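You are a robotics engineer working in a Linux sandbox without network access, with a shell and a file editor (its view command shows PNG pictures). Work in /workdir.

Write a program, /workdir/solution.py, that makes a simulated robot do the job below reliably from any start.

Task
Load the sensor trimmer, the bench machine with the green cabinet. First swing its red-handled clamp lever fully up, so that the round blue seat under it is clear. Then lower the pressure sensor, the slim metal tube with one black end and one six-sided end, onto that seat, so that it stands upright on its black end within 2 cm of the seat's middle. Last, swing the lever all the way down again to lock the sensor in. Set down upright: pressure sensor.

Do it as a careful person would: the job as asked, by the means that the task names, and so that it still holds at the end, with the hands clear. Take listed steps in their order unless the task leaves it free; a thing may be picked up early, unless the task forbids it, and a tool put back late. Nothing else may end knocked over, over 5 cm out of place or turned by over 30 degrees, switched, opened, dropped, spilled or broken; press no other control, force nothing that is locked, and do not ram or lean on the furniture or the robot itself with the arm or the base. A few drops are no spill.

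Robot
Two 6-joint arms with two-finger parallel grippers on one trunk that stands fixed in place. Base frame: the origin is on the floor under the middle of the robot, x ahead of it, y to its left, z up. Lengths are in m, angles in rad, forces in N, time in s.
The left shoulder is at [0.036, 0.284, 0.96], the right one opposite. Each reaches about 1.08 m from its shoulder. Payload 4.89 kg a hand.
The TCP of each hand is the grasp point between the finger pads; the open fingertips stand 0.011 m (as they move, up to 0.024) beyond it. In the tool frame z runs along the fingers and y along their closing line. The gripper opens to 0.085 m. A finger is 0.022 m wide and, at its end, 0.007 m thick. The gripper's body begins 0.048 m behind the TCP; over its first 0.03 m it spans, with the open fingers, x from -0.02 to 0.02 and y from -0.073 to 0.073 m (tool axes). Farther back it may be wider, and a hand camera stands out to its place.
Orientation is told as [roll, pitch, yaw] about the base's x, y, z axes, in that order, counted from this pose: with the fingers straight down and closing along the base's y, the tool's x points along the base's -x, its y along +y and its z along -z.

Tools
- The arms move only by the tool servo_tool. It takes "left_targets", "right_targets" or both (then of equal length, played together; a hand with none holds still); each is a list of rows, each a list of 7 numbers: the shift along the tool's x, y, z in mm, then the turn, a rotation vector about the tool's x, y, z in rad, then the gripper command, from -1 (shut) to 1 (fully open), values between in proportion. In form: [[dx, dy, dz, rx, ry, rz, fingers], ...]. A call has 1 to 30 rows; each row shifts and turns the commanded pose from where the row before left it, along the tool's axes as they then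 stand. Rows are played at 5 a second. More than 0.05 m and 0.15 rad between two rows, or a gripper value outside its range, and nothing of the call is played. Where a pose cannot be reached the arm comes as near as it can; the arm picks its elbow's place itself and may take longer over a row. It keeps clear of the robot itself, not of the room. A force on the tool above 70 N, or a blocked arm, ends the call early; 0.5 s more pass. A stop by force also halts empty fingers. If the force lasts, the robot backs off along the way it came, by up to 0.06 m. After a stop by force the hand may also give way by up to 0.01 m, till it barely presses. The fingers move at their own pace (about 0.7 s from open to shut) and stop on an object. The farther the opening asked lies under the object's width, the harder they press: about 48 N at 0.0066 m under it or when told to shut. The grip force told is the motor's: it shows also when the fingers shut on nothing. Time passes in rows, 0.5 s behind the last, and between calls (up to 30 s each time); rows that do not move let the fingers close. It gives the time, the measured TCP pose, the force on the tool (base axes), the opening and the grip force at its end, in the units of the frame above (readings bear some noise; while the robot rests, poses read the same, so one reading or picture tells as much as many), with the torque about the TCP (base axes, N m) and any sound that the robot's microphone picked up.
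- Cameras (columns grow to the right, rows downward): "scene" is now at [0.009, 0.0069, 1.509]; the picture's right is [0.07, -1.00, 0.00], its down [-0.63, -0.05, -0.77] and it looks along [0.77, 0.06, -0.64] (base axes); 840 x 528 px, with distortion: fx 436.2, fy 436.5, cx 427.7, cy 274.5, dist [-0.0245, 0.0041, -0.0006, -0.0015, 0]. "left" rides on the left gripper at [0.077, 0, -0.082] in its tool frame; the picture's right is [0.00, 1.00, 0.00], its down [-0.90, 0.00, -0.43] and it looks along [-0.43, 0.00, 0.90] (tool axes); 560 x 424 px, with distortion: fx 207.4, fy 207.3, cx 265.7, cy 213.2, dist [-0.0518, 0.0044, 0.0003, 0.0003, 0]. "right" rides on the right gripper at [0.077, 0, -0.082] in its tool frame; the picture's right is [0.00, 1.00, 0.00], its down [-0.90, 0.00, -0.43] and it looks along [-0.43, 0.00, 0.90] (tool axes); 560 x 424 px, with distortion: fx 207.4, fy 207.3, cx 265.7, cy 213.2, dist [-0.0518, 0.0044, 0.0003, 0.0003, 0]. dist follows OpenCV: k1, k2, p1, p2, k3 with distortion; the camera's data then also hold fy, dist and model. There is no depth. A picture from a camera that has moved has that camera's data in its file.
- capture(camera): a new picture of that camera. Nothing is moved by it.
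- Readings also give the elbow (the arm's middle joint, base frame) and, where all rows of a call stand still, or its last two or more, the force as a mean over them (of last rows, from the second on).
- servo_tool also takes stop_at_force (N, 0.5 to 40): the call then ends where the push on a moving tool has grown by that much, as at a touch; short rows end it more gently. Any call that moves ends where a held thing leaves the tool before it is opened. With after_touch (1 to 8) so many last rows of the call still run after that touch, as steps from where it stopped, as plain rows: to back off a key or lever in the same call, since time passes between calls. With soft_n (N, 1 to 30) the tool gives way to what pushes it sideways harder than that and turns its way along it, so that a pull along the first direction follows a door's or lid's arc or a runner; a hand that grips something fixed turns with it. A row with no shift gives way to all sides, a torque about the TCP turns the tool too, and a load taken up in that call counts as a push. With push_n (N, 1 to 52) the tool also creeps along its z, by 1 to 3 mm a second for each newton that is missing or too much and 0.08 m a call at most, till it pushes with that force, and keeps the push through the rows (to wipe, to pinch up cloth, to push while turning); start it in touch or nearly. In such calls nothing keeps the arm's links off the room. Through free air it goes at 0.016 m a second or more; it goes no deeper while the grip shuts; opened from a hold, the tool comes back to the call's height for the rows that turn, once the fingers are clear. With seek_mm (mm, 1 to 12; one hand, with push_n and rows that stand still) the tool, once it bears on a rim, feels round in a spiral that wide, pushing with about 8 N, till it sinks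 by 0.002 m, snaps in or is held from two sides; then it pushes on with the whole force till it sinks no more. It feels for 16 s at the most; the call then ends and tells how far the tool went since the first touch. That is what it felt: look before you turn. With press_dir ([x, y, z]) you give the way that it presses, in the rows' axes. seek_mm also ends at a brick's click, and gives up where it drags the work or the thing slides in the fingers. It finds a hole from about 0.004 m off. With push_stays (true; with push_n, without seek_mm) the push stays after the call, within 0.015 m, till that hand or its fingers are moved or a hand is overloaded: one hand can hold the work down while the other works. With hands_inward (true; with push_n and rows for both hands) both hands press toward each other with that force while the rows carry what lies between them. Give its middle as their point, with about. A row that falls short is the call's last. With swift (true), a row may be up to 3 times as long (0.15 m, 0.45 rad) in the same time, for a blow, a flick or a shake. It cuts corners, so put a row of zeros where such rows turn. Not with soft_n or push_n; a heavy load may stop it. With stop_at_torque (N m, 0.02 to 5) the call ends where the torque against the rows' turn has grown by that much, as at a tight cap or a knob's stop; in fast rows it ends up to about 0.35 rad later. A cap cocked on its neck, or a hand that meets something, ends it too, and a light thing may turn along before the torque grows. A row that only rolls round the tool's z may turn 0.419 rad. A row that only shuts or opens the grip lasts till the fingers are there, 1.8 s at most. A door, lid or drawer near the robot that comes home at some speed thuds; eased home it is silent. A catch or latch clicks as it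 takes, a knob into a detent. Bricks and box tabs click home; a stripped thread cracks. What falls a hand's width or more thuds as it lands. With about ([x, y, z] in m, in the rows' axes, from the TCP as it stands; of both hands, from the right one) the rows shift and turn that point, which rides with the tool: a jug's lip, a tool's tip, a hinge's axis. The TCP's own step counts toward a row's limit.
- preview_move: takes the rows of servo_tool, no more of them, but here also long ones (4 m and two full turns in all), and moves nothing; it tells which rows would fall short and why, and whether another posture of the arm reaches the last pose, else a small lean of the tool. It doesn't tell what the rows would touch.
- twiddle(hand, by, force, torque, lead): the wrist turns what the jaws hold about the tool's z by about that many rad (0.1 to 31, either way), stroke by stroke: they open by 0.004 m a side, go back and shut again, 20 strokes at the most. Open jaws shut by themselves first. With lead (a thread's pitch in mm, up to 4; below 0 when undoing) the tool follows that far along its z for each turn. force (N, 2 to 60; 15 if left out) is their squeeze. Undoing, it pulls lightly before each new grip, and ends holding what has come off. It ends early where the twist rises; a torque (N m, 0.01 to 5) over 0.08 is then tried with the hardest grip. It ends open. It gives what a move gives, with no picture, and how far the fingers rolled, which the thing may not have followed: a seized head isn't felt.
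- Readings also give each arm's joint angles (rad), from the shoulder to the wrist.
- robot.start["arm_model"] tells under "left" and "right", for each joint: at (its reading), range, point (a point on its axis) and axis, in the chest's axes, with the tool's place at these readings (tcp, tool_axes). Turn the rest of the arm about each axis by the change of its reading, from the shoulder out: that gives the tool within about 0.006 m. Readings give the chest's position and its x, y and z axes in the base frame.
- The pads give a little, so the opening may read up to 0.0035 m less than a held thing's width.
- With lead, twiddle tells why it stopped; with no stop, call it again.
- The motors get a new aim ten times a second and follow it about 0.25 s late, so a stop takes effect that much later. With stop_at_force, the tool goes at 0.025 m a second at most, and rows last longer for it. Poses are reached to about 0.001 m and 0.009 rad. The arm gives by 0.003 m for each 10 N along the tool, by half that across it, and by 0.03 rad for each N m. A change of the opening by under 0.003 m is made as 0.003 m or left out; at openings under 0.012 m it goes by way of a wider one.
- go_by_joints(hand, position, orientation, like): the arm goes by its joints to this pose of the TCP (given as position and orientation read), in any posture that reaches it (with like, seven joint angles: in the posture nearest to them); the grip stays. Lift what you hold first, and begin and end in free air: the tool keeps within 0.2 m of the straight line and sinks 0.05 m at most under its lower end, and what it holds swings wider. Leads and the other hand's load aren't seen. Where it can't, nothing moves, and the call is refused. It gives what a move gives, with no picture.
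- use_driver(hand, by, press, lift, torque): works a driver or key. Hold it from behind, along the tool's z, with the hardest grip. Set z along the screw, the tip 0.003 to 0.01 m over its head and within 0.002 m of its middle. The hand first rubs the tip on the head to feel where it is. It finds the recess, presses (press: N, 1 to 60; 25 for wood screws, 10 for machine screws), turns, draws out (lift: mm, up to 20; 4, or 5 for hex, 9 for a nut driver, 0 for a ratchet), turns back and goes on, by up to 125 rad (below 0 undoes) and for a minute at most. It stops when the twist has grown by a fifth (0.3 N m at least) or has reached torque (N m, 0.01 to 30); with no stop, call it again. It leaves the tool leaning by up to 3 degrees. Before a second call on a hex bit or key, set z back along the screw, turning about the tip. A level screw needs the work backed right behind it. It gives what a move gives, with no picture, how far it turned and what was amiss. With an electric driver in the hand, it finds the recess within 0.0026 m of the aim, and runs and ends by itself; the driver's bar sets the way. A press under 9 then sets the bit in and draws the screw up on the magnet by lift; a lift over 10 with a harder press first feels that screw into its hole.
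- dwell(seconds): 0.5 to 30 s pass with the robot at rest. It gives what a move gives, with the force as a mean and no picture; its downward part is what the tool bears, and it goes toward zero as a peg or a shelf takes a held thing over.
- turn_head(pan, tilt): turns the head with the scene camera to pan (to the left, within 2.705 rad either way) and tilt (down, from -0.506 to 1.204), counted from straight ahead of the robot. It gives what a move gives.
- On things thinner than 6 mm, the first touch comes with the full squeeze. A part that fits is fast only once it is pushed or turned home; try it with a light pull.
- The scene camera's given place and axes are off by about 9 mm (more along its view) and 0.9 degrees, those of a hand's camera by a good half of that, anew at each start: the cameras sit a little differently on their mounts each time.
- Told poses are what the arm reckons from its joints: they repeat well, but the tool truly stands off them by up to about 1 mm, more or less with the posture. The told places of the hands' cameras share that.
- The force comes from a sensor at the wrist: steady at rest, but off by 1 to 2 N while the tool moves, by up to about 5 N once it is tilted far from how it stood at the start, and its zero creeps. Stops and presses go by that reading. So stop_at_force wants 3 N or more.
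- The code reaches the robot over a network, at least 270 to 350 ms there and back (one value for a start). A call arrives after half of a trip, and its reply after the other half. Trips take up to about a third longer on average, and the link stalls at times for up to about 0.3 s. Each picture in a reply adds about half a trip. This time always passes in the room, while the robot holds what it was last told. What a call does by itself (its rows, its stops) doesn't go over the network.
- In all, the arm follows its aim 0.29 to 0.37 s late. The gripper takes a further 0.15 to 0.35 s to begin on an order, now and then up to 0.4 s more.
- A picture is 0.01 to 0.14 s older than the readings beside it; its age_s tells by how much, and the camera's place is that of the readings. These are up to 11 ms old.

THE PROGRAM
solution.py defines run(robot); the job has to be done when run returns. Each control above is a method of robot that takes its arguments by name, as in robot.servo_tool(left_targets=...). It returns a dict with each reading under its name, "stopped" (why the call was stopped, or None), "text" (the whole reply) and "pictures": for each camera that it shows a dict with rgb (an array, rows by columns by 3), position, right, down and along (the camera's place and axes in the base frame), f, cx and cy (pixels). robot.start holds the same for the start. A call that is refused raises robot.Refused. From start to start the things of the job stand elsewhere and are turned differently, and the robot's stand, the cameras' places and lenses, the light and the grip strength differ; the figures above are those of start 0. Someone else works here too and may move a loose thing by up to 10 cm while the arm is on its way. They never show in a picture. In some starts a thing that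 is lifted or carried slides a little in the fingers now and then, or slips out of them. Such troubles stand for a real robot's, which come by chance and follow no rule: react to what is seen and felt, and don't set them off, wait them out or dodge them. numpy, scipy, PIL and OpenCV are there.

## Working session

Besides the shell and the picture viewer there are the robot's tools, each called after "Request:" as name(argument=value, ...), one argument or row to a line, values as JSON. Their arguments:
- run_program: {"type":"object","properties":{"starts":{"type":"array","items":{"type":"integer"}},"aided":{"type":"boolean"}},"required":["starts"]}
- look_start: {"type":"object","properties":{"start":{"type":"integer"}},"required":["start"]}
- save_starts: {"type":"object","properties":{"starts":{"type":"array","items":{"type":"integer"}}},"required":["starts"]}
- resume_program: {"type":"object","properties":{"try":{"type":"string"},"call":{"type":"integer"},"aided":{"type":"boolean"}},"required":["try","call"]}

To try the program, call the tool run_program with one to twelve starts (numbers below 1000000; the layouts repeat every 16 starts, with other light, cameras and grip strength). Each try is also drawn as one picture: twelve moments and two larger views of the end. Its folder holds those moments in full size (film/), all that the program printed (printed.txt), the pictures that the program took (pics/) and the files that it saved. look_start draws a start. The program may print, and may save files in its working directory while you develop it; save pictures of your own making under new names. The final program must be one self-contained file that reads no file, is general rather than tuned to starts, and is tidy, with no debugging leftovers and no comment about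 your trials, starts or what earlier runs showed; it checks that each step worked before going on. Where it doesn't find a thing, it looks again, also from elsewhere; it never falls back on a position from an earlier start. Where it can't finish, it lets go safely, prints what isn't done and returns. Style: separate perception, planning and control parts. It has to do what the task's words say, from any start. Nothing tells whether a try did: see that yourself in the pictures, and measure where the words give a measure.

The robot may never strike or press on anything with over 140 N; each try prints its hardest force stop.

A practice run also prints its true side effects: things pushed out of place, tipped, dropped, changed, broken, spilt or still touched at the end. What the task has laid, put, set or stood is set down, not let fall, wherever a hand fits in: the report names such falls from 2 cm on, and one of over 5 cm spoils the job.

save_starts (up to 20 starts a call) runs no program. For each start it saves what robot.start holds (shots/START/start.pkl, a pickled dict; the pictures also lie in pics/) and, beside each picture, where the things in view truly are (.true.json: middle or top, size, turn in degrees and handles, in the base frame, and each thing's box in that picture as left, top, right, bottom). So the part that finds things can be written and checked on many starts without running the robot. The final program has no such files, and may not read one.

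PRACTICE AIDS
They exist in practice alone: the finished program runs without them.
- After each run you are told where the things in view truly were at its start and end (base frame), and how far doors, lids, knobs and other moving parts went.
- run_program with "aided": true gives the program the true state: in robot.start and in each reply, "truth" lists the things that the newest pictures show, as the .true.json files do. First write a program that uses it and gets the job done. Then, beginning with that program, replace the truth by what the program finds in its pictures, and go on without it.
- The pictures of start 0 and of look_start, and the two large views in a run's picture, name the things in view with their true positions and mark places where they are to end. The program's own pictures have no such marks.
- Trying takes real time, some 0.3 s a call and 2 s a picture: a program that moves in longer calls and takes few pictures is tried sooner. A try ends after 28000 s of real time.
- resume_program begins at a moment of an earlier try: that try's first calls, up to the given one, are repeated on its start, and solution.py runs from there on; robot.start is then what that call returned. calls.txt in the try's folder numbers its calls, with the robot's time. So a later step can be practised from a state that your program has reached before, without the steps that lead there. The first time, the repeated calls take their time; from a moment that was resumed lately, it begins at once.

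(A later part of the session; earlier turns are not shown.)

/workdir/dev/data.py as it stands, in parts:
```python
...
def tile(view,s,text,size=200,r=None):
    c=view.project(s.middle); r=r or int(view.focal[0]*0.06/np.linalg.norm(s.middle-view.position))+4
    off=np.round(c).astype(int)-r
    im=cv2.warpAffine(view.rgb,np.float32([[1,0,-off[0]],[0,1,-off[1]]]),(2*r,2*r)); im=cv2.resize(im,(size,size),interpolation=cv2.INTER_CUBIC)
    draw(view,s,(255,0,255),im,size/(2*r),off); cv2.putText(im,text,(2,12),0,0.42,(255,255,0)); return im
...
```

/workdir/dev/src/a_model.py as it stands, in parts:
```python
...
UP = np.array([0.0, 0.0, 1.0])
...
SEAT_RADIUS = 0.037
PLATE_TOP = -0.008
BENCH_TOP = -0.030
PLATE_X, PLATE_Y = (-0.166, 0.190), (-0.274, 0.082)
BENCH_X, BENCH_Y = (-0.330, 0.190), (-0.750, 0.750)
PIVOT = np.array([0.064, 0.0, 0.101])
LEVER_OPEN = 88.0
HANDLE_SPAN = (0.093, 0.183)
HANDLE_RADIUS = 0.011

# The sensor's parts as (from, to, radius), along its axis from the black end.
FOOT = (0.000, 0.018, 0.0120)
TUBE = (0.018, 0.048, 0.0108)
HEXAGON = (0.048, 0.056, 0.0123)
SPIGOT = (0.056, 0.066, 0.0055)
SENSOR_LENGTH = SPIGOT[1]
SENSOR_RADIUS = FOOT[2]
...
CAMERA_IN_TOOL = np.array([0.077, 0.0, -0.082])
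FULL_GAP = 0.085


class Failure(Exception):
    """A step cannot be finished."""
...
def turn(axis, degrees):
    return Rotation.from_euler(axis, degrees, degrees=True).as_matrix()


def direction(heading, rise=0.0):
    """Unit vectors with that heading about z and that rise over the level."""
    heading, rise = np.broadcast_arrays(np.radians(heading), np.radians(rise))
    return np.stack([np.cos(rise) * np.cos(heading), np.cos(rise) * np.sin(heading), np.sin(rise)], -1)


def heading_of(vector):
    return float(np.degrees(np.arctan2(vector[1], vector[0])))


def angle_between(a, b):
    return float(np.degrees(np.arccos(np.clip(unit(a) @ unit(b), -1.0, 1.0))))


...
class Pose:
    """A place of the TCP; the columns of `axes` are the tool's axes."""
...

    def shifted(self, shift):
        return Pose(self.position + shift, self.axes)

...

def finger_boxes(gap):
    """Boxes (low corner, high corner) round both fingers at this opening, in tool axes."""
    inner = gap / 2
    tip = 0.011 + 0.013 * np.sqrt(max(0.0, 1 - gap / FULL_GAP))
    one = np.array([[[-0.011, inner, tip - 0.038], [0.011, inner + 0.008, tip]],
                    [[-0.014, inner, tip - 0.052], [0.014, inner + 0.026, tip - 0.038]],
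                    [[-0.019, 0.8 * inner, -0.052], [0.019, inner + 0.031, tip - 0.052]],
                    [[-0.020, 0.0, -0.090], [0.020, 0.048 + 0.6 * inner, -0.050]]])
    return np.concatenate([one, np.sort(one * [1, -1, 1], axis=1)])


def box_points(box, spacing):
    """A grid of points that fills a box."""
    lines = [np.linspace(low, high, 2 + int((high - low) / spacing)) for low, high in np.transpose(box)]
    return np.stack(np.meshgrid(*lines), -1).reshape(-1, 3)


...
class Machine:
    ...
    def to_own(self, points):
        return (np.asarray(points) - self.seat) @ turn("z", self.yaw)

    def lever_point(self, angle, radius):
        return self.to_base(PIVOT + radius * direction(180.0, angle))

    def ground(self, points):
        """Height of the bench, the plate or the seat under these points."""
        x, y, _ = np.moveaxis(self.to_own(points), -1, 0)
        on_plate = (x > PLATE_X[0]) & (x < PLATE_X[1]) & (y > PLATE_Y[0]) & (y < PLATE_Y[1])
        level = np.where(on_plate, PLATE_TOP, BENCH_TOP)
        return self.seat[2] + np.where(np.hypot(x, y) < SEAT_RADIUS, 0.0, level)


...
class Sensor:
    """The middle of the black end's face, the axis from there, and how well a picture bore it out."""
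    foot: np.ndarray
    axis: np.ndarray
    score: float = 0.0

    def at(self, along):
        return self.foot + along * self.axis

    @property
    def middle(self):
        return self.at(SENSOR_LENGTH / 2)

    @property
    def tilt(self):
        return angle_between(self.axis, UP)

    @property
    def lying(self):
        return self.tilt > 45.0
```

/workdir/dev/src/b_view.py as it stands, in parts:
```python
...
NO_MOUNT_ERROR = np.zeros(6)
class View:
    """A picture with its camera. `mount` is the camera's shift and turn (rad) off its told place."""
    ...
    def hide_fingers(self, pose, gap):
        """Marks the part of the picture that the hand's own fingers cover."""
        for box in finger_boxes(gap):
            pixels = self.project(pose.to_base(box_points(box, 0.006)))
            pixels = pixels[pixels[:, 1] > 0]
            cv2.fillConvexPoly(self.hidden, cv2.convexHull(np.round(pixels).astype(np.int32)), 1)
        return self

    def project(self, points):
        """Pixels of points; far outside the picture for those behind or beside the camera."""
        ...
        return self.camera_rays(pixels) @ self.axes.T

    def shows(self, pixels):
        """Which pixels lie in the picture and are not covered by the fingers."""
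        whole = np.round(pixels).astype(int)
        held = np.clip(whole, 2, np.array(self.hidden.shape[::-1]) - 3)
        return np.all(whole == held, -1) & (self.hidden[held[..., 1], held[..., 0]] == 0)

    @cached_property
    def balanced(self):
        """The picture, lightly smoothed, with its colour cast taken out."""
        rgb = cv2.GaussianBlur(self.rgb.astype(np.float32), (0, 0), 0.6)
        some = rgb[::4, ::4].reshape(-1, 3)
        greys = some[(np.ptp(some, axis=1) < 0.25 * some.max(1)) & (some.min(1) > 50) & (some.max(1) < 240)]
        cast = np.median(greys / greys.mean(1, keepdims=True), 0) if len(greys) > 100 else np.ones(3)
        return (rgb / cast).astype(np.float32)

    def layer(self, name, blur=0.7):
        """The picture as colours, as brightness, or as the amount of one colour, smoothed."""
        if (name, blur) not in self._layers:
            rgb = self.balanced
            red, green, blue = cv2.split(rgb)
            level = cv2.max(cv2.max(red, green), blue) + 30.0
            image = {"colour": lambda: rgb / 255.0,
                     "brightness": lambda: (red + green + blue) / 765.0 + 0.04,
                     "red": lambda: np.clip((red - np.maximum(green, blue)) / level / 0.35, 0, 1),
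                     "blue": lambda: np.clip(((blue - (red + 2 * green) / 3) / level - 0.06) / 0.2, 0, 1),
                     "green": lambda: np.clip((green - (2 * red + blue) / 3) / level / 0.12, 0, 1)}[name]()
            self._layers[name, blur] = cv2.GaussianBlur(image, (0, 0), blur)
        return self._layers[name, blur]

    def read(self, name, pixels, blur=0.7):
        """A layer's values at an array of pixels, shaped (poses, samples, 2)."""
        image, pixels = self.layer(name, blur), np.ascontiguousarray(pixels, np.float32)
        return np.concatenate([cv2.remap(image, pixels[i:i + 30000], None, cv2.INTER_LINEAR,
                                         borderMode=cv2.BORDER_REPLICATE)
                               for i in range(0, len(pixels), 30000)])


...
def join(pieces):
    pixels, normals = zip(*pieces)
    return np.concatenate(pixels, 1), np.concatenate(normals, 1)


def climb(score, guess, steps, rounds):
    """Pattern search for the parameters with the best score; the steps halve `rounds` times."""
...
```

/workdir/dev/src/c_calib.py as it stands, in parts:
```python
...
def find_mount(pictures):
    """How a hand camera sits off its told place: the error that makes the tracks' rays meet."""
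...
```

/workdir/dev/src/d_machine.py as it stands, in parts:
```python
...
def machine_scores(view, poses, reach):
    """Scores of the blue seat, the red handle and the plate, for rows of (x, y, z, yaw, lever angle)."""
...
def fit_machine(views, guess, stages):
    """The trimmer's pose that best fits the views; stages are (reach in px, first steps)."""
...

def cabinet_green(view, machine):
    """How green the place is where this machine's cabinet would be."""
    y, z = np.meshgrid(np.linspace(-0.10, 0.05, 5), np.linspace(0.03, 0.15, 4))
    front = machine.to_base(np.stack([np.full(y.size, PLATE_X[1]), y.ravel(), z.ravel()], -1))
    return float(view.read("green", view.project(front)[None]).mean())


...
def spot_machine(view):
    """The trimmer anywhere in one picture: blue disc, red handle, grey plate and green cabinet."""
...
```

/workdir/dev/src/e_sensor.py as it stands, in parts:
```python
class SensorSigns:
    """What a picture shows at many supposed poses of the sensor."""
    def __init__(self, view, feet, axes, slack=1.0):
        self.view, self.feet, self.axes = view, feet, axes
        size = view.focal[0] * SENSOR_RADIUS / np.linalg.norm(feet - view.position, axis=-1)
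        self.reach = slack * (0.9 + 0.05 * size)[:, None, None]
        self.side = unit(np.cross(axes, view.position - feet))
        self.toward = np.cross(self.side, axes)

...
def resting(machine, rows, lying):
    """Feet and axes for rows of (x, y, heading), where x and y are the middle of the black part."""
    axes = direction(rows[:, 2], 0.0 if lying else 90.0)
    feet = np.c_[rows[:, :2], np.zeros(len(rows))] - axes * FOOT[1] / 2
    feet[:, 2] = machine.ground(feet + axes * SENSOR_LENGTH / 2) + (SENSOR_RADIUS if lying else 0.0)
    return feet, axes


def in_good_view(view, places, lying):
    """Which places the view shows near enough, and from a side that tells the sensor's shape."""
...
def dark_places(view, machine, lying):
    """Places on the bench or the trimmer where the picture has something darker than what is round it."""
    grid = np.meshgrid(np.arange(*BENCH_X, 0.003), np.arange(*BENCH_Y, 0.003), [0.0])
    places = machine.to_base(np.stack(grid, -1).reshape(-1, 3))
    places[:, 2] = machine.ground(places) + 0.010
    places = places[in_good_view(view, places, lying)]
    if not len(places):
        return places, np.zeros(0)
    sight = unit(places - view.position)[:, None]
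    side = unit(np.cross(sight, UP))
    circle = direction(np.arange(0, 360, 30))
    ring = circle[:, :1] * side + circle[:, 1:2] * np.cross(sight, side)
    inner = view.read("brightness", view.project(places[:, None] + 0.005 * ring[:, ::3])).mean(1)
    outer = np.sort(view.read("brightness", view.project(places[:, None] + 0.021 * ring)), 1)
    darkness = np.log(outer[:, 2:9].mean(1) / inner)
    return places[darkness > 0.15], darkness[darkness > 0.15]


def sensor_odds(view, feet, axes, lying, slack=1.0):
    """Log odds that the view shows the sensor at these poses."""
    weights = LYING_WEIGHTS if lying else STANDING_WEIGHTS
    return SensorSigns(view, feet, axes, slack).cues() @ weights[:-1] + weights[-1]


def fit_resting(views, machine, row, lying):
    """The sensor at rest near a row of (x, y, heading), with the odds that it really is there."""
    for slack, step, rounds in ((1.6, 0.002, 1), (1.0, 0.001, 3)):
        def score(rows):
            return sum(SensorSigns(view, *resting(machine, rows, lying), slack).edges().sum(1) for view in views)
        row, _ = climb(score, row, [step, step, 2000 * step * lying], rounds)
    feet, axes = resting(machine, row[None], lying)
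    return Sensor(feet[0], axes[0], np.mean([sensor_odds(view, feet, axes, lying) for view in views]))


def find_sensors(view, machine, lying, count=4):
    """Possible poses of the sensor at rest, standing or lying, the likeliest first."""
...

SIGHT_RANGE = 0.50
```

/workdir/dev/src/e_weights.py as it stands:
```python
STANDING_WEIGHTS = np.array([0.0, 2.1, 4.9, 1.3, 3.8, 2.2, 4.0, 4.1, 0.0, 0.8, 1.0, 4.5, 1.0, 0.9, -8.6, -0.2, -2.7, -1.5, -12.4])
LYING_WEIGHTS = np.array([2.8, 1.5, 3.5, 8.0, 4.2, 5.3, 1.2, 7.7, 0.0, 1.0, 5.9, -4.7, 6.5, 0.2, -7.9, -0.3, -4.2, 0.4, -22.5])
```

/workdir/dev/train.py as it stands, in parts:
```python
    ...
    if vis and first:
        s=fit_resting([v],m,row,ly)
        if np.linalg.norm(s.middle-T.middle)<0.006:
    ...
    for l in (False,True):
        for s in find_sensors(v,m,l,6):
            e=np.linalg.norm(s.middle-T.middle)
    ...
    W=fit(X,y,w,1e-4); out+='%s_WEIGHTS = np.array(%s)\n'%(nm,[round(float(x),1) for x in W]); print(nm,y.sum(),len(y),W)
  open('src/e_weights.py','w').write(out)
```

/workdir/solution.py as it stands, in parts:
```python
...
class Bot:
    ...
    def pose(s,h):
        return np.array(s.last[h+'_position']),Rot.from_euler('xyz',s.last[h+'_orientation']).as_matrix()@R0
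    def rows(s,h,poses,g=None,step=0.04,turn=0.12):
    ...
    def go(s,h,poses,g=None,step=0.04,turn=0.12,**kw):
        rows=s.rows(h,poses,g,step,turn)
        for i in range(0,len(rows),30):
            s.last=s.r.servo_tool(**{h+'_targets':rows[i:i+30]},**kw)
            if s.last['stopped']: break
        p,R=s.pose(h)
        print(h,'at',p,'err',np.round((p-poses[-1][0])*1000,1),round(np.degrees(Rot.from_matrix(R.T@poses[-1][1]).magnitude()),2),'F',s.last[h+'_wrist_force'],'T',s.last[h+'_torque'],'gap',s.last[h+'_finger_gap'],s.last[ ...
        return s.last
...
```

View /workdir/pics/z.png

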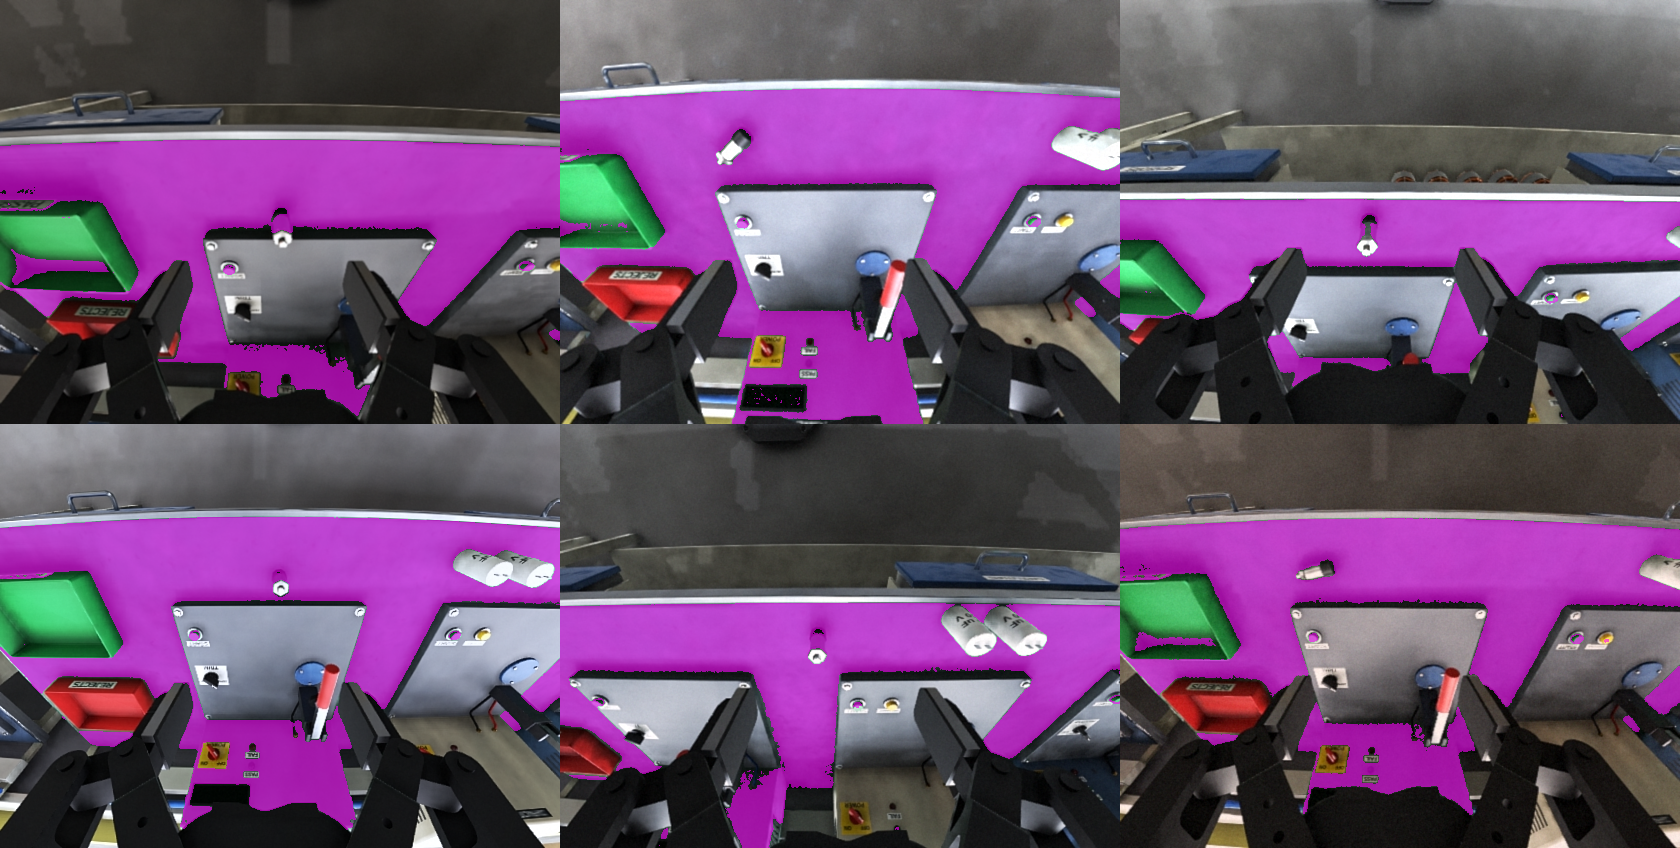

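```bash
cd /workdir/dev; python3 - <<'E'
s=open('src/a_model.py').read()
s=s.replace('''HANDLE_RADIUS = 0.011
''','''HANDLE_RADIUS = 0.011
FIXTURES = np.array([                                     # boxes as (low corner, high corner)
    [[0.042, -0.040, -0.008], [0.110, 0.040, 0.120]],     # the lever's post and leads
    [[-0.012, -0.248, -0.008], [0.032, -0.204, 0.022]],   # the trim knob
    [[-0.128, -0.259, -0.008], [-0.092, -0.223, 0.008]],  # the start button
    [[0.160, -0.274, -0.008], [0.450, 0.082, 0.220]]])    # the cabinet with its switch
''')
s=s.replace('''FULL_GAP = 0.085
''','''FULL_GAP = 0.085
STRAIGHT_DOWN = np.diag([-1.0, 1.0, -1.0])
''')
s=s.replace('''def angle_between(a, b):''','''def wrapped(degrees):
    return (degrees + 180.0) % 360.0 - 180.0


def level_distance(a, b):
    return np.linalg.norm((a - b)[..., :2], axis=-1)


def angle_between(a, b):''')
old=s[s.index('    def shifted(self, shift)'):s.index('def finger_boxes')]
new='''    @classmethod
    def leaning(cls, position, lean, yaw):
        """Fingers tipped forward by `lean` from straight down, then turned by `yaw` about the vertical."""
        return cls(np.asarray(position, float), turn("z", yaw) @ turn("y", -lean) @ STRAIGHT_DOWN)

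    @classmethod
    def placing(cls, point_in_tool, position, lean, yaw):
        """The leaning pose that brings a point of the tool to that position."""
        pose = cls.leaning(position, lean, yaw)
        return pose.shifted(-pose.axes @ point_in_tool)

    @property
    def yaw(self):
        return wrapped(heading_of(self.axes[:, 1]) - 90.0)

    @property
    def lean(self):
        return float(np.degrees(np.arctan2(self.axes[:, 2] @ direction(self.yaw), -self.axes[2, 2])))

    def shifted(self, shift):
        return Pose(self.position + shift, self.axes)

    def backed(self, distance):
        return self.shifted(-distance * self.axes[:, 2])

    def to_base(self, points):
        return self.position + points @ self.axes.T


'''
s=s.replace(old,new)
s=s.replace('''def box_points(box, spacing):''','''def hand_boxes(gap):
    """Boxes round the fingers, the wrist, and the camera with its arm."""
    return np.concatenate([finger_boxes(gap), [[[-0.040, -0.040, -0.240], [0.040, 0.040, -0.090]],
                                               [[0.030, -0.018, -0.115], [0.100, 0.018, -0.072]]]])


def box_distances(points, boxes):
    """Distances from points to the nearest of some boxes; negative inside."""
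    outside = np.maximum(boxes[:, 0] - points[..., None, :], points[..., None, :] - boxes[:, 1])
    return (np.linalg.norm(np.maximum(outside, 0), axis=-1) + np.minimum(outside.max(-1), 0)).min(-1)


def box_points(box, spacing):''')
s=s.replace('''    @property
    def middle(self):''','''    def in_tool(self, pose):
        return replace(self, foot=(self.foot - pose.position) @ pose.axes, axis=self.axis @ pose.axes)

    def in_base(self, pose):
        return replace(self, foot=pose.to_base(self.foot), axis=pose.axes @ self.axis)

    @property
    def middle(self):''')
open('src/a_model.py','w').write(s)

s=open('src/b_view.py').read()
s=s.replace('''    def read(self, name''','''    @cached_property
    def bare_bench(self):
        """The pixels that have the colour of the bench's green mat."""
        red, green, blue = cv2.split(self.balanced)
        amount = (green - (2 * red + blue) / 3) / (green + 30.0)
        usual = np.median(amount[amount > 0.1]) if np.any(amount > 0.1) else 1.0
        return (np.abs(amount / usual - 1) < 0.45).astype(np.uint8)

    def sees_through(self, points):
        """Which points the view looks through onto the bare bench: nothing stands there."""
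        pixels = self.project(points)
        shown = self.shows(pixels)
        column, row = np.round(pixels * shown[..., None]).astype(int).T
        return shown & (self.bare_bench[row, column] > 0)

    def read(self, name''')
open('src/b_view.py','w').write(s)

s=open('src/d_machine.py').read()
s=s.replace('''def cabinet_green(''','''def lever_angle(view, machine):
    """The lever's angle as the view shows it."""
    angles = np.arange(-4.0, LEVER_OPEN + 5.0, 0.25)
    poses = np.c_[np.tile([*machine.seat, machine.yaw], (len(angles), 1)), angles]
    scores = machine_scores(view, poses, 2.0)[:, 1]
    if scores.max() < 0.25:
        raise Failure("the lever's handle is not to be seen")
    return float(angles[np.argmax(scores)])


def cabinet_green(''')
open('src/d_machine.py','w').write(s)

s=open('src/e_sensor.py').read()
s=s[:s.index('def fit_resting')]+'''def fit_resting(view, machine, guess):
    """The sensor at rest near the guess, with the odds that it really is there."""
    lying = guess.lying
    row = np.r_[guess.at(FOOT[1] / 2)[:2], heading_of(guess.axis) if lying else 0.0]
    for slack, step, rounds in ((1.6, 0.002, 1), (1.0, 0.001, 3)):
        row, _ = climb(lambda rows: SensorSigns(view, *resting(machine, rows, lying), slack).edges().sum(1),
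                       row, [step, step, 2000 * step * lying], rounds)
    feet, axes = resting(machine, row[None], lying)
    return Sensor(feet[0], axes[0], float(sensor_odds(view, feet, axes, lying)[0]))


def resting_candidates(view, machine, lying, count=4):
    """Possible poses of the sensor in one way of resting."""
    places, darkness = dark_places(view, machine, lying)
    places = places[np.argsort(-darkness)[:2500 if lying else 8000]]
    rows = np.array([[x, y, heading] for x, y, _ in places for heading in range(0, 360, 15 if lying else 360)])
    odds = np.concatenate([[]] + [sensor_odds(view, *resting(machine, rows[i:i + 4000], lying), lying, 1.6)
                                  for i in range(0, len(rows), 4000)])
    found = []
    while len(found) < count and len(rows):
        row = rows[np.argmax(odds)]
        feet, axes = resting(machine, row[None], lying)
        found.append(fit_resting(view, machine, Sensor(feet[0], axes[0])))
        apart = level_distance(rows, row) > 0.012
        rows, odds = rows[apart], odds[apart]
    return found


def find_sensor(view, machine):
    """The likeliest pose of the sensor at rest anywhere in the view, or None."""
    found = resting_candidates(view, machine, lying=False)
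    if not any(sensor.score > CERTAIN for sensor in found):
        found += resting_candidates(view, machine, lying=True)
    return max((sensor for sensor in found if sensor.score > POSSIBLE), key=lambda sensor: sensor.score, default=None)


def fit_held(view, pose, held):
    """Where the sensor sits between the fingers now; `held` (tool axes) is where it sat before."""
    along = held.axis
    across = np.cross([0.0, 1.0, 0.0], along)

    def poses(rows):
        tilt = np.radians(rows[:, 3:])
        axes = np.cos(tilt) * along + np.sin(tilt) * across
        middles = held.middle + rows[:, :3] @ np.array([along, across, [0.0, 1.0, 0.0]])
        return middles - axes * SENSOR_LENGTH / 2, axes

    def score(rows, slack):
        feet, axes = poses(rows)
        edges = SensorSigns(view, pose.to_base(feet), axes @ pose.axes.T, slack).edges().sum(1)
        return edges - 0.3 * np.tanh(np.linalg.norm(rows / [0.02, 0.02, 0.004, 20.0], axis=1))

    rows = np.array(list(itertools.product(np.arange(-0.036, 0.021, 0.002), np.arange(-0.021, 0.022, 0.003),
                                           [0.0], np.arange(-30.0, 31.0, 5.0))))
    starts = [np.zeros(4), *rows[np.argsort(-score(rows, 1.6))[:3]]]
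    row, value = max((climb(lambda tried: score(tried, 1.0), start, [0.001, 0.002, 0.001, 2.0], 3)
                      for start in starts), key=lambda result: result[1])
    feet, axes = poses(row[None])
    return Sensor(feet[0], axes[0], value)


'''
s=s.replace('''    places = places[in_good_view(view, places, lying)]
''','''    places = places[in_good_view(view, places, lying)]
    places = places[box_distances(machine.to_own(places), FIXTURES) > 0.004]
''')
open('src/e_sensor.py','w').write(s)
open('src/e_a.py','w').write('''SIGHT_RANGE = 0.50
POSSIBLE, LIKELY, CERTAIN = -2.0, 1.0, 5.0   # log odds
''')
s=open('train.py').read()
s=s.replace("s=fit_resting([v],m,row,ly)","s=fit_resting(v,m,T)").replace("find_sensors(v,m,l,6)","sorted(resting_candidates(v,m,l,6),key=lambda s:-s.score)")
open('train.py','w').write(s)
E
mv src/e_weights.py src/e_b_weights.py; sed -i "s#src/e_weights.py#src/e_b_weights.py#" train.py
cat > src/f_plan.py <<'E'
# ----------------------------------------------------------------------------
# Planning
# ----------------------------------------------------------------------------

SAFE_HEIGHT = 0.11       # of the TCP over the seat, where the fingers pass over all loose things
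CARRY_HEIGHT = 0.020     # of the sensor's foot over what it crosses
STAND_OFF = 0.10         # before a grip, along the fingers
LEVER_GRIP = 0.152       # from the pivot
# Lever strokes as (from, to, lean + lever angle): the hand turns with the lever and regrips between them.
STROKES = ((0.0, 30.0, 50.0), (30.0, 60.0, 100.0), (60.0, LEVER_OPEN, 140.0))
# Camera places in the trimmer's axes as (x, y, z, lean, yaw); the first three are high ones.
SURVEY = ((-0.34, 0.08, 0.32, 5, 0), (-0.30, -0.14, 0.28, 28, 0), (-0.30, 0.14, 0.28, 10, 0),
          (-0.22, 0.12, 0.22, 20, -35), (-0.24, 0.0, 0.24, -5, 0), (-0.22, -0.12, 0.22, 20, 35),
          (-0.30, 0.0, 0.16, 40, 0))
SEARCH = tuple((x, y, 0.24, 12, 0) for x in (-0.38, -0.22) for y in (-0.05, -0.25, -0.42, 0.15, 0.30))


def steps_along(start, way, step=0.04, step_angle=6.0):
    """The poses on a way from `start`, in small even steps of position, lean and yaw."""
    poses = []
    for end in way:
        shift, angles = end.position - start.position, np.array([end.lean - start.lean, end.yaw - start.yaw])
        count = int(np.ceil(max(np.linalg.norm(shift) / step, np.linalg.norm(angles) / step_angle, 1)))
        poses += [Pose.leaning(start.position + share * shift, *([start.lean, start.yaw] + share * angles))
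                  for share in np.arange(1, count + 1) / count]
        start = end
    return poses


class Arm:
    """One arm's kinematics, to tell what it can reach."""

    def __init__(self, start, side):
        model = start["arm_model"][side]
        self.chest = Pose(np.array(start["chest position"]), np.array(start["chest axes"]).T)
        self.zero, self.points, self.axes = (np.array(model[key], float) for key in ("at", "point", "axis"))
        self.tool = Pose(np.array(model["tcp"]), np.array(model["tool_axes"]).T)
        low, high = np.array(model["range"], float).T
        margin = np.minimum(0.15, (high - low) / 2)
        self.low, self.high = low + margin, high - margin

    def forward(self, joints):
        """The tool's pose, and the Jacobian of its shift and its turn."""
        link, points, axes = self.chest, [], []
        turns = Rotation.from_rotvec(self.axes * (joints - self.zero)[:, None]).as_matrix()
        for point, axis, turned in zip(self.points, self.axes, turns):
            points.append(link.to_base(point))
            axes.append(link.axes @ axis)
            link = Pose(link.to_base(point - turned @ point), link.axes @ turned)
        tool = Pose(link.to_base(self.tool.position), link.axes @ self.tool.axes)
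        return tool, np.c_[np.cross(axes, tool.position - np.array(points)), axes].T

    def follows(self, joints, poses):
        """Whether the arm can go from these joint angles through the poses."""
        weights = np.array([1.0, 1.0, 1.0, 0.3, 0.3, 0.3])
        for pose in poses:
            for _ in range(12):
                tool, jacobian = self.forward(joints)
                error = weights * np.r_[pose.position - tool.position,
                                        Rotation.from_matrix(pose.axes @ tool.axes.T).as_rotvec()]
                if np.linalg.norm(error) < 0.001:
                    break
                jacobian = weights[:, None] * jacobian
                change = jacobian.T @ np.linalg.solve(jacobian @ jacobian.T + 1e-4 * np.eye(6), error)
                joints = np.clip(joints + np.clip(change, -0.2, 0.2), self.low, self.high)
            else:
                return False
        return True


@dataclass(frozen=True)
class Pick:
    """A way to take the sensor: the grip, the poses that follow it, and whether it is then upright."""
    grip: Pose
    opening: float
    onward: tuple
    upright: bool


class Planner:
    """Chooses poses and ways that the arm reaches and that keep the hand clear."""

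    def __init__(self, hand, machine, views):
        self.hand, self.machine, self.views = hand, machine, views

    def obstacles(self):
        """The trimmer and the bench as boxes in the trimmer's axes."""
        lever = PIVOT + np.linspace(0.0, HANDLE_SPAN[1] - 0.012, 9)[:, None] * direction(180.0, self.machine.lever)
        pad = PIVOT + 0.064 * direction(180.0, self.machine.lever) + 0.018 * direction(180.0, self.machine.lever - 90)
        return np.concatenate([
            FIXTURES, np.stack([lever - 0.012, lever + 0.012], 1), [[pad - 0.016, pad + 0.016]],
            [[[BENCH_X[0], -2.0, -0.2], [1.0, 2.0, BENCH_TOP]],
             [[PLATE_X[0], PLATE_Y[0], -0.2], [PLATE_X[1], PLATE_Y[1], PLATE_TOP]],
             [[-SEAT_RADIUS, -SEAT_RADIUS, -0.2], [SEAT_RADIUS, SEAT_RADIUS, 0.0]]]])

    def hand_points(self, poses, gap):
        points = np.concatenate([box_points(box, np.ptp(box, axis=0).min() * 0.6) for box in hand_boxes(gap)])
        return np.concatenate([pose.to_base(points) for pose in poses])

    def clearance(self, poses, gap):
        return box_distances(self.machine.to_own(self.hand_points(poses, gap)), self.obstacles()).min()

    def unknown(self, poses, gap):
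        """How much of the hand passes low over the bench where no view has shown it to be free."""
        points = self.hand_points(poses, gap + 0.010)
        x, y, z = self.machine.to_own(points).T
        by_plate = (x > PLATE_X[0] - 0.03) & (y > PLATE_Y[0] - 0.02) & (y < PLATE_Y[1] + 0.02)
        points = points[(z < BENCH_TOP + 0.09) & (x > BENCH_X[0] + 0.03) & ~by_plate]
        return int(np.sum(~np.any([view.sees_through(points) for view in self.views], 0)))

    def reaches(self, way):
        return self.hand.arm.follows(self.hand.joints, steps_along(self.hand.aim, way, 0.06, 12.0))

    def way_to(self, goal, then=()):
        """A way over the loose things to the goal, from which the arm can go on as given; or None."""
        def raised(pose):
            return pose.shifted(max(0.0, self.machine.seat[2] + SAFE_HEIGHT - pose.position[2]) * UP)

        start = raised(self.hand.aim)
        for via in ([], [self.rest()]):
            across = [*via, raised(goal)]
            if self.clearance(steps_along(start, across, 0.03, 12.0), FULL_GAP) > 0.008:
                if self.reaches([start, *across, goal, *then]):
                    return [start, *across, goal]
        return None

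    def first_way(self, goals):
        return next(filter(None, map(self.way_to, goals)), None)

    def rest(self):
        return Pose.leaning(self.machine.to_base([-0.26, 0.0, 0.24]), 20.0, self.machine.yaw)

    def camera_at(self, x, y, z, lean, yaw):
        return Pose.placing(CAMERA_IN_TOOL, self.machine.to_base([x, y, z]), lean, self.machine.yaw + yaw)

    def way_to_see(self, point):
        """A way to a good, near view of a point on the bench or the trimmer."""
        own = self.machine.to_own(point)
        return self.first_way(self.camera_at(*(own - 0.22 * direction(yaw, slant - 90.0)), slant - 15.0, yaw)
                              for yaw in (0.0, -25.0, 25.0, -50.0, 50.0) for slant in (42.0, 50.0))

    def way_to_see_lever(self):
        sides = (1, -1) if self.hand.side == "left" else (-1, 1)
        return self.first_way(self.camera_at(-0.24, 0.15 * side, 0.22, 52.0, -30.0 * side) for side in sides)

    def on_handle(self, angle, stroke):
        return Pose.leaning(self.machine.lever_point(angle, LEVER_GRIP), stroke[2] - angle, self.machine.yaw)

    def arc(self, stroke, start, end):
        return [self.on_handle(angle, stroke) for angle in np.linspace(start, end, 2 + int(abs(end - start) / 3))[1:]]

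    def standing_picks(self, sensor):
        for yaw, lean, height, opening in itertools.product((0, -20, 20, -40, 40, -65, 65), (35.0, 30.0),
                                                            (0.036, 0.044), (0.060, 0.044)):
            grip = Pose.leaning(sensor.at(height), lean, self.machine.yaw + yaw)
            yield Pick(grip, opening, (grip.shifted(CARRY_HEIGHT * UP),), True)

    def raising_picks(self, sensor):
        """Grips on a lying sensor from over its six-sided end; a quarter turn then stands it up."""
        for lean, opening, yaw in itertools.product((-50.0, -45.0, -55.0), (0.050, 0.038), (0.0, -30.0, 30.0)):
            grip = Pose.leaning(sensor.at(0.041) + 0.015 * UP, lean, heading_of(sensor.axis))
            lifted = grip.shifted(0.050 * UP)
            upright = Pose.leaning(lifted.position, lean + 90.0, self.machine.yaw + yaw)
            yield Pick(grip, opening, (lifted, upright), True)

    def turning_picks(self, sensor):
        """Grips from above that lay a lying sensor where, and as, a raising grip can take it."""
        heading = heading_of(sensor.axis)
        for place, goal in itertools.product(([-0.10, -0.09], [-0.24, -0.09]), (120, -120, 90, -90)):
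            middle = self.machine.to_base([*place, 0.0])
            middle[2] = self.machine.ground(middle) + SENSOR_RADIUS
            axis = direction(self.machine.yaw + goal)
            if not any(map(self.fits, self.raising_picks(Sensor(middle - axis * SENSOR_LENGTH / 2, axis)))):
                continue
            for offset, lean in itertools.product((0, 180, 90, -90), (0.0, 20.0)):
                opening = 0.044 if offset % 180 == 0 else FULL_GAP
                grip = Pose.leaning(sensor.middle + 0.015 * UP, lean, wrapped(heading + offset))
                level = max(sensor.middle[2], middle[2]) + 0.050
                over = Pose.leaning([*middle[:2], level], lean, wrapped(heading_of(axis) + offset))
                yield Pick(grip, opening, (grip.shifted((level - grip.position[2]) * UP), over), False)

    def fits(self, pick):
        """Whether the hand keeps clear of the trimmer and the arm reaches all of a pick."""
        stand_off = pick.grip.backed(STAND_OFF)
        return (self.clearance(steps_along(stand_off, [pick.grip], 0.02), pick.opening) > 0.002
                and self.clearance(steps_along(pick.grip, pick.onward, 0.03, 12.0), 2 * SENSOR_RADIUS) > 0.002
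                and self.way_to(stand_off, [pick.grip, *pick.onward]) is not None)

    def pick(self, sensor, skip=0):
        """The first fitting pick in space seen to be free (after `skip` others), else the least doubtful."""
        picks = (itertools.chain(self.raising_picks(sensor), self.turning_picks(sensor))
                 if sensor.lying else self.standing_picks(sensor))
        doubtful = []
        for pick in filter(self.fits, picks):
            doubt = self.unknown([pick.grip, pick.grip.backed(0.03), *pick.onward], pick.opening)
            if doubt == 0 and skip == 0:
                return pick
            skip -= doubt == 0
            doubtful.append((doubt, pick))
        if not doubtful:
            raise Failure("the hand cannot get at the sensor")
        return min(doubtful, key=lambda entry: entry[0])[1]

    def route(self, foot):
        """Points on the way to the seat: along the bench, then in from the front, clear of the controls."""
        x, y, _ = self.machine.to_own(foot)
        lane = PLATE_X[0] - 0.05
        if self.machine.ground(foot) < self.machine.seat[2] + PLATE_TOP - 0.001:
            corners = [(min(x, lane), y), (lane, np.clip(y, -0.08, 0.03)), (-0.07, 0.0)]
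        else:
            corners = [(min(x, -0.07), np.clip(y, -0.08, 0.03))] if np.hypot(x, y) > 0.06 else []
        points = [np.array([x, y])]
        for corner in np.array([*corners, (0.0, 0.0)]):
            count = int(np.ceil(np.linalg.norm(corner - points[-1]) / 0.08))
            points += list(np.linspace(points[-1], corner, count + 1)[1:])
        return [self.machine.to_base([*point, 0.0]) for point in points[1:] or points]

    def highest_near(self, points, radius):
        """The height of the highest thing of the trimmer or the bench, but the post, round some points."""
        round_them = (points[:, None] + radius * np.r_[direction(np.arange(0, 360, 30)), [np.zeros(3)]]).reshape(-1, 3)
        x, y, _ = self.machine.to_own(round_them).T
        tops = [high[2] for low, high in FIXTURES[1:3]
                if np.any((x > low[0]) & (x < high[0]) & (y > low[1]) & (y < high[1]))]
        return max([self.machine.ground(round_them).max(), *(self.machine.seat[2] + top for top in tops)])

    def level_place(self, foot):
        """The nearest place with level ground all round it, to stand the sensor on for a new grip."""
        for radius, heading in itertools.product(np.arange(0.0, 0.1, 0.01), (180, 0, 135, -135, 90, -90)):
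            place = foot + radius * direction(self.machine.yaw + heading)
            lowest = self.machine.ground(place + 0.03 * direction(np.arange(0, 360, 30))).min()
            if self.highest_near(place[None], 0.03) - lowest < 0.001:
                return place
        return foot

    def carrying(self, held, goal):
        """Poses that bring the held sensor upright, to its carrying height, and over the goal."""
        aim = self.hand.aim
        foot = aim.to_base(held.foot)
        height = self.highest_near(np.linspace(foot, goal, 8), 0.018) + CARRY_HEIGHT
        ways = []
        for share, yaw in itertools.product((1.0, 0.5, 0.0), self.machine.yaw + np.array([0, -20, 20, -40, 40, -65, 65])):
            lean = aim.lean + share * (np.clip(upright_lean(held), 15.0, 48.0) - aim.lean)
            way = [Pose.placing(held.foot, [*foot[:2], height], lean, aim.yaw),
                   Pose.placing(held.foot, [*goal[:2], height], lean, yaw)]
            poses = steps_along(way[0], way[1:], 0.03, 12.0)
            if self.clearance(poses, 2 * SENSOR_RADIUS) > 0.002 and self.reaches(way):
                ways.append((self.unknown(poses, 2 * SENSOR_RADIUS), way))
                if ways[-1][0] == 0:
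                    break
        if not ways:
            raise Failure("there is no clear way to carry the sensor")
        return min(ways, key=lambda entry: entry[0])[1]


def upright_lean(held):
    """The hand's lean at which the held sensor is upright."""
    return float(np.degrees(np.arctan2(-held.axis[0], -held.axis[2])))


def held_badly(held):
    """Whether the sensor has slid or tipped so far in the fingers that it wants a new grip."""
    return -held.foot @ held.axis > 0.052 or not 24.0 < upright_lean(held) < 49.0


E
cat > src/g_control.py <<'E'
# ----------------------------------------------------------------------------
# Control
# ----------------------------------------------------------------------------

class Hand:
    """One hand with its camera. `aim` is its commanded pose, from which the rows count."""

    def __init__(self, robot, side):
        self.robot, self.side, self.reply = robot, side, robot.start
        self.arm = Arm(robot.start, side)
        self.aim, self.opening, self.mount = self.pose, FULL_GAP, NO_MOUNT_ERROR

    def reading(self, name):
        return np.array(self.reply[f"{self.side}_{name}"], float)

    @property
    def pose(self):
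        turned = Rotation.from_euler("xyz", self.reading("orientation")).as_matrix()
        return Pose(self.reading("position"), turned @ STRAIGHT_DOWN)

    @property
    def joints(self):
        return self.reading("joint angles")

    @property
    def force(self):
        return self.reading("wrist_force")

    @property
    def gap(self):
        return float(self.reading("finger_gap"))

    @property
    def clicked(self):
        return "click" in str(self.reply.get("heard"))

    def move(self, way, step=0.04, **options):
        """Moves through the poses; False where the robot stopped on the way."""
        rows = []
        for pose in steps_along(self.aim, way, step):
            shift = (pose.position - self.aim.position) @ self.aim.axes
            turned = Rotation.from_matrix(self.aim.axes.T @ pose.axes).as_rotvec()
            rows.append([*(1000 * shift).tolist(), *turned.tolist(), 2 * self.opening / FULL_GAP - 1])
            self.aim = pose
        for first in range(0, len(rows), 30):
            self.reply = self.robot.servo_tool(**{f"{self.side}_targets": rows[first:first + 30]}, **options)
            if self.reply["stopped"]:
                self.aim = self.pose
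                return False
        return True

    def go(self, way, step=0.04):
        """Moves through free air and makes sure that the hand got there."""
        if not way:
            raise Failure("the arm cannot get where it should")
        goal = way[-1]
        for _ in range(2):
            if not self.move(way, step):
                raise Failure(f"the arm was stopped: {self.reply['stopped']}")
            if np.linalg.norm(self.pose.position - goal.position) < 0.004:
                return
            self.aim, way = self.pose, [goal]
        raise Failure("the arm falls short")

    def feel(self, way, force, step=0.005):
        """Moves slowly; False where it met that force, or lost what it held, on the way."""
        return self.move(way, step, stop_at_force=force)

    def set_gap(self, opening):
        self.opening = opening
        self.move([self.aim])

    def look(self, hide_fingers=True):
        view = View(self.robot.capture(camera=self.side)["pictures"][self.side], self.mount)
        return view.hide_fingers(self.pose, self.gap) if hide_fingers else view


class LeverControl:
    """Swings the clamp lever by its handle."""

    OPENING = 0.042

    def __init__(self, hand, planner):
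        self.hand, self.planner = hand, planner

    def swing(self, up):
        """Swings the lever from where it is to its upper stop, or down into its latch."""
        hand, angle = self.hand, float(np.clip(self.planner.machine.lever, 0.0, LEVER_OPEN))
        strokes = ([stroke for stroke in STROKES if stroke[1] > angle + 2] or STROKES[-1:] if up else
                   [stroke for stroke in STROKES[::-1] if stroke[0] < angle - 2] or STROKES[:1])
        hand.opening = self.OPENING
        hand.go(self.planner.way_to(self.planner.on_handle(angle, strokes[0]).backed(0.08)))
        for stroke in strokes:
            self.grip(angle, stroke)
            start, angle = angle, stroke[1] if up else max(stroke[0], 4.0)
            if not hand.move(self.planner.arc(stroke, start, angle)):
                raise Failure("the lever does not move")
            if stroke is strokes[-1]:
                angle = self.push_to_stop(stroke) if up else self.latch(stroke)
            hand.set_gap(self.OPENING)
        self.planner.machine = replace(self.planner.machine, lever=angle)
        hand.go([hand.aim.backed(0.08)])

    def grip(self, angle, stroke):
        if not self.hand.feel([self.planner.on_handle(angle, stroke)], 15.0):
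            raise Failure("the fingers met something at the lever's handle")
        self.hand.set_gap(0.0)
        if abs(self.hand.gap - 2 * HANDLE_RADIUS) > 0.005:
            raise Failure("the fingers missed the lever's handle")

    def push_to_stop(self, stroke):
        """Goes on past the lever's upper end until the hand feels the stop."""
        before = self.hand.force
        for angle in LEVER_OPEN + np.arange(1.5, 8.0, 1.5):
            moved = self.hand.move([self.planner.on_handle(angle, stroke)])
            if not moved or (before - self.hand.force) @ direction(self.planner.machine.yaw) > 10.0:
                break
        return LEVER_OPEN

    def latch(self, stroke):
        """Presses the lever down by degrees until it has clicked and rests firmly on its stop."""
        hand, clicked = self.hand, False
        for angle in np.arange(2.0, -14.0, -1.0):
            moved = hand.move([Pose(self.planner.on_handle(angle, stroke).position,
                                    self.planner.on_handle(max(angle, 0.0), stroke).axes)])
            clicked = clicked or hand.clicked
            if not moved or hand.force[2] > (15.0 if clicked else 52.0):
                break
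        hand.move([self.planner.on_handle(-1.0, stroke)])
        return 0.0


class SensorControl:
    """Takes the sensor, carries it and sets it down. `held` is its pose in the tool's axes."""

    def __init__(self, hand, planner):
        self.hand, self.planner, self.held = hand, planner, None
        self.blocked_grips, self.regrips = 0, 0

    def bring_on(self, sensor):
        """Takes the sensor and sets it down again: on the seat if it can, else better placed for that."""
        pick = self.planner.pick(sensor, self.blocked_grips)
        self.take(sensor, pick)
        if not self.hand.feel(pick.onward, 10.0):
            self.check_hold()
            raise Failure("the sensor met something as it was lifted")
        if pick.upright:
            self.carry()
        self.set_down()

    def take(self, sensor, pick):
        """Closes in on the sensor, looking again on the way, and grips it."""
        hand, grip = self.hand, pick.grip
        hand.opening = pick.opening
        hand.go(self.planner.way_to(grip.backed(STAND_OFF), [grip]))
        for distance in (0.05, 0.0, None):
            seen = fit_resting(hand.look(), self.planner.machine, sensor)
            if seen.score < POSSIBLE or level_distance(seen.middle, sensor.middle) > 0.008:
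                raise Failure("the sensor is no longer where it was")
            if distance is None:
                break
            grip, sensor = grip.shifted((seen.middle - sensor.middle) * [1, 1, 0]), seen
            if not hand.feel([grip.backed(distance)], 8.0):
                self.blocked_grips += 1
                raise Failure("the fingers met something at the sensor")
        hand.set_gap(0.0)
        held = seen.in_tool(hand.pose)
        self.held = replace(held, foot=held.foot - [0.0, held.middle[1], 0.0])
        self.check_hold()

    def check_hold(self):
        if self.hand.gap < 0.006:
            self.held = None
            raise Failure("the sensor is not in the fingers")

    def look_at_hold(self):
        self.check_hold()
        if abs(self.held.axis[1]) < 0.5:
            self.held = fit_held(self.hand.look(hide_fingers=False), self.hand.pose, self.held)

    def carry(self):
        """Carries the sensor to the seat by short legs, or to level ground if the grip has gone bad."""
        for goal in self.planner.route(self.hand.aim.to_base(self.held.foot)):
            self.look_at_hold()
            regrip = held_badly(self.held) and self.regrips < 2
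            if regrip:
                self.regrips += 1
                goal = self.planner.level_place(self.hand.aim.to_base(self.held.foot))
            self.carry_to(goal)
            if regrip:
                break
        self.look_at_hold()
        self.carry_to(goal)

    def carry_to(self, goal):
        for _ in range(3):
            if self.hand.feel(self.planner.carrying(self.held, goal), 8.0):
                return
            self.look_at_hold()
        raise Failure("the sensor meets something on its way")

    def height(self):
        """How far the held sensor's lowest part is over the ground under it."""
        sensor = self.held.in_base(self.hand.pose)
        lowest = min(sensor.foot[2], sensor.at(SENSOR_LENGTH)[2]) - SENSOR_RADIUS * np.sin(np.radians(sensor.tilt))
        return lowest - self.planner.machine.ground(sensor.middle)

    def set_down(self):
        """Lowers the sensor until it touches, lets go and backs off."""
        hand = self.hand
        for _ in range(3):
            touched = not hand.feel([hand.aim.shifted(-(max(self.height(), 0.0) + 0.010) * UP)], 4.0, 0.003)
            self.check_hold()
            if touched and self.height() < 0.004:
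                break
            self.look_at_hold()
        self.held = None
        hand.set_gap(min(hand.gap + 0.028, FULL_GAP))
        hand.go([hand.aim.backed(0.08)], 0.015)


E
cat > src/h_job.py <<'E'
# ----------------------------------------------------------------------------
# The job
# ----------------------------------------------------------------------------

HEAD_POSES = ((0.0, 0.70), (0.5, 0.70), (-0.5, 0.70), (0.0, 0.45), (1.0, 0.60), (-1.0, 0.60))


class Job:
    """The steps in their order, each checked before the next."""

    def __init__(self, robot):
        self.robot = robot
        self.hands = {side: Hand(robot, side) for side in ("left", "right")}
        self.hand = self.planner = self.lever = self.sensor = None
        self.done = 0

    @property
    def undone(self):
        return ("swing the lever up", "stand the sensor on the seat", "swing the lever down")[self.done:]

    def do(self):
        self.survey(self.spot_trimmer())
        hint = next(filter(None, (find_sensor(view, self.planner.machine) for view in self.planner.views)), None)
        for _ in range(2):
            self.done = 0
            self.swing_lever(up=True)
            self.done = 1
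            hint = self.load_sensor(hint)
            self.done = 2
            view = self.swing_lever(up=False)
            if self.still_seated(view, hint):
                self.done = 3
                self.hand.go(self.planner.way_to(self.planner.rest()))
                return
        self.done = 1
        raise Failure("the sensor does not stay on the seat")

    def park(self, hand):
        """Moves a hand out to its own side, level, out of the way and of the scene camera's view."""
        outward = 1.0 if hand.side == "left" else -1.0
        hand.go([Pose(np.array([0.38, 0.46 * outward, hand.aim.position[2]]), hand.aim.axes)])

    def spot_trimmer(self):
        """Where the trimmer roughly is, by the scene camera."""
        machine, score = spot_machine(View(self.robot.start["pictures"]["scene"]))
        for pan, tilt in HEAD_POSES:
            if score > 0.25:
                break
            for hand in self.hands.values():
                self.park(hand)
            self.robot.turn_head(pan=pan, tilt=tilt)
            machine, score = spot_machine(View(self.robot.capture(camera="scene")["pictures"]["scene"]))
        if score <= 0.25:
            raise Failure("the trimmer is not to be seen")
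        return machine

    def survey(self, rough):
        """Looks at the trimmer from several sides, to learn the camera's mount and the trimmer's pose."""
        idle, side = ("right", "left") if rough.seat[1] > 0.03 else ("left", "right")
        self.park(self.hands[idle])
        hand = self.hand = self.hands[side]
        planner = self.planner = Planner(hand, rough, [])
        self.lever, self.sensor = LeverControl(hand, planner), SensorControl(hand, planner)
        shots, confirmed = [], False
        for place in SURVEY:
            if len(shots) == 3 and not confirmed:
                raise Failure("the hand's camera does not show the trimmer")
            way = planner.way_to(planner.camera_at(*place))
            if way:
                hand.go(way)
                view = hand.look()
                shots.append((view.picture, hand.pose, hand.gap))
                if not confirmed:
                    machine, score = spot_machine(view)
                    confirmed = score > 0.25 and np.linalg.norm(machine.seat - rough.seat) < 0.15
                    planner.machine = machine if confirmed else rough
        if len(shots) < 4:
            raise Failure("the trimmer is out of reach")
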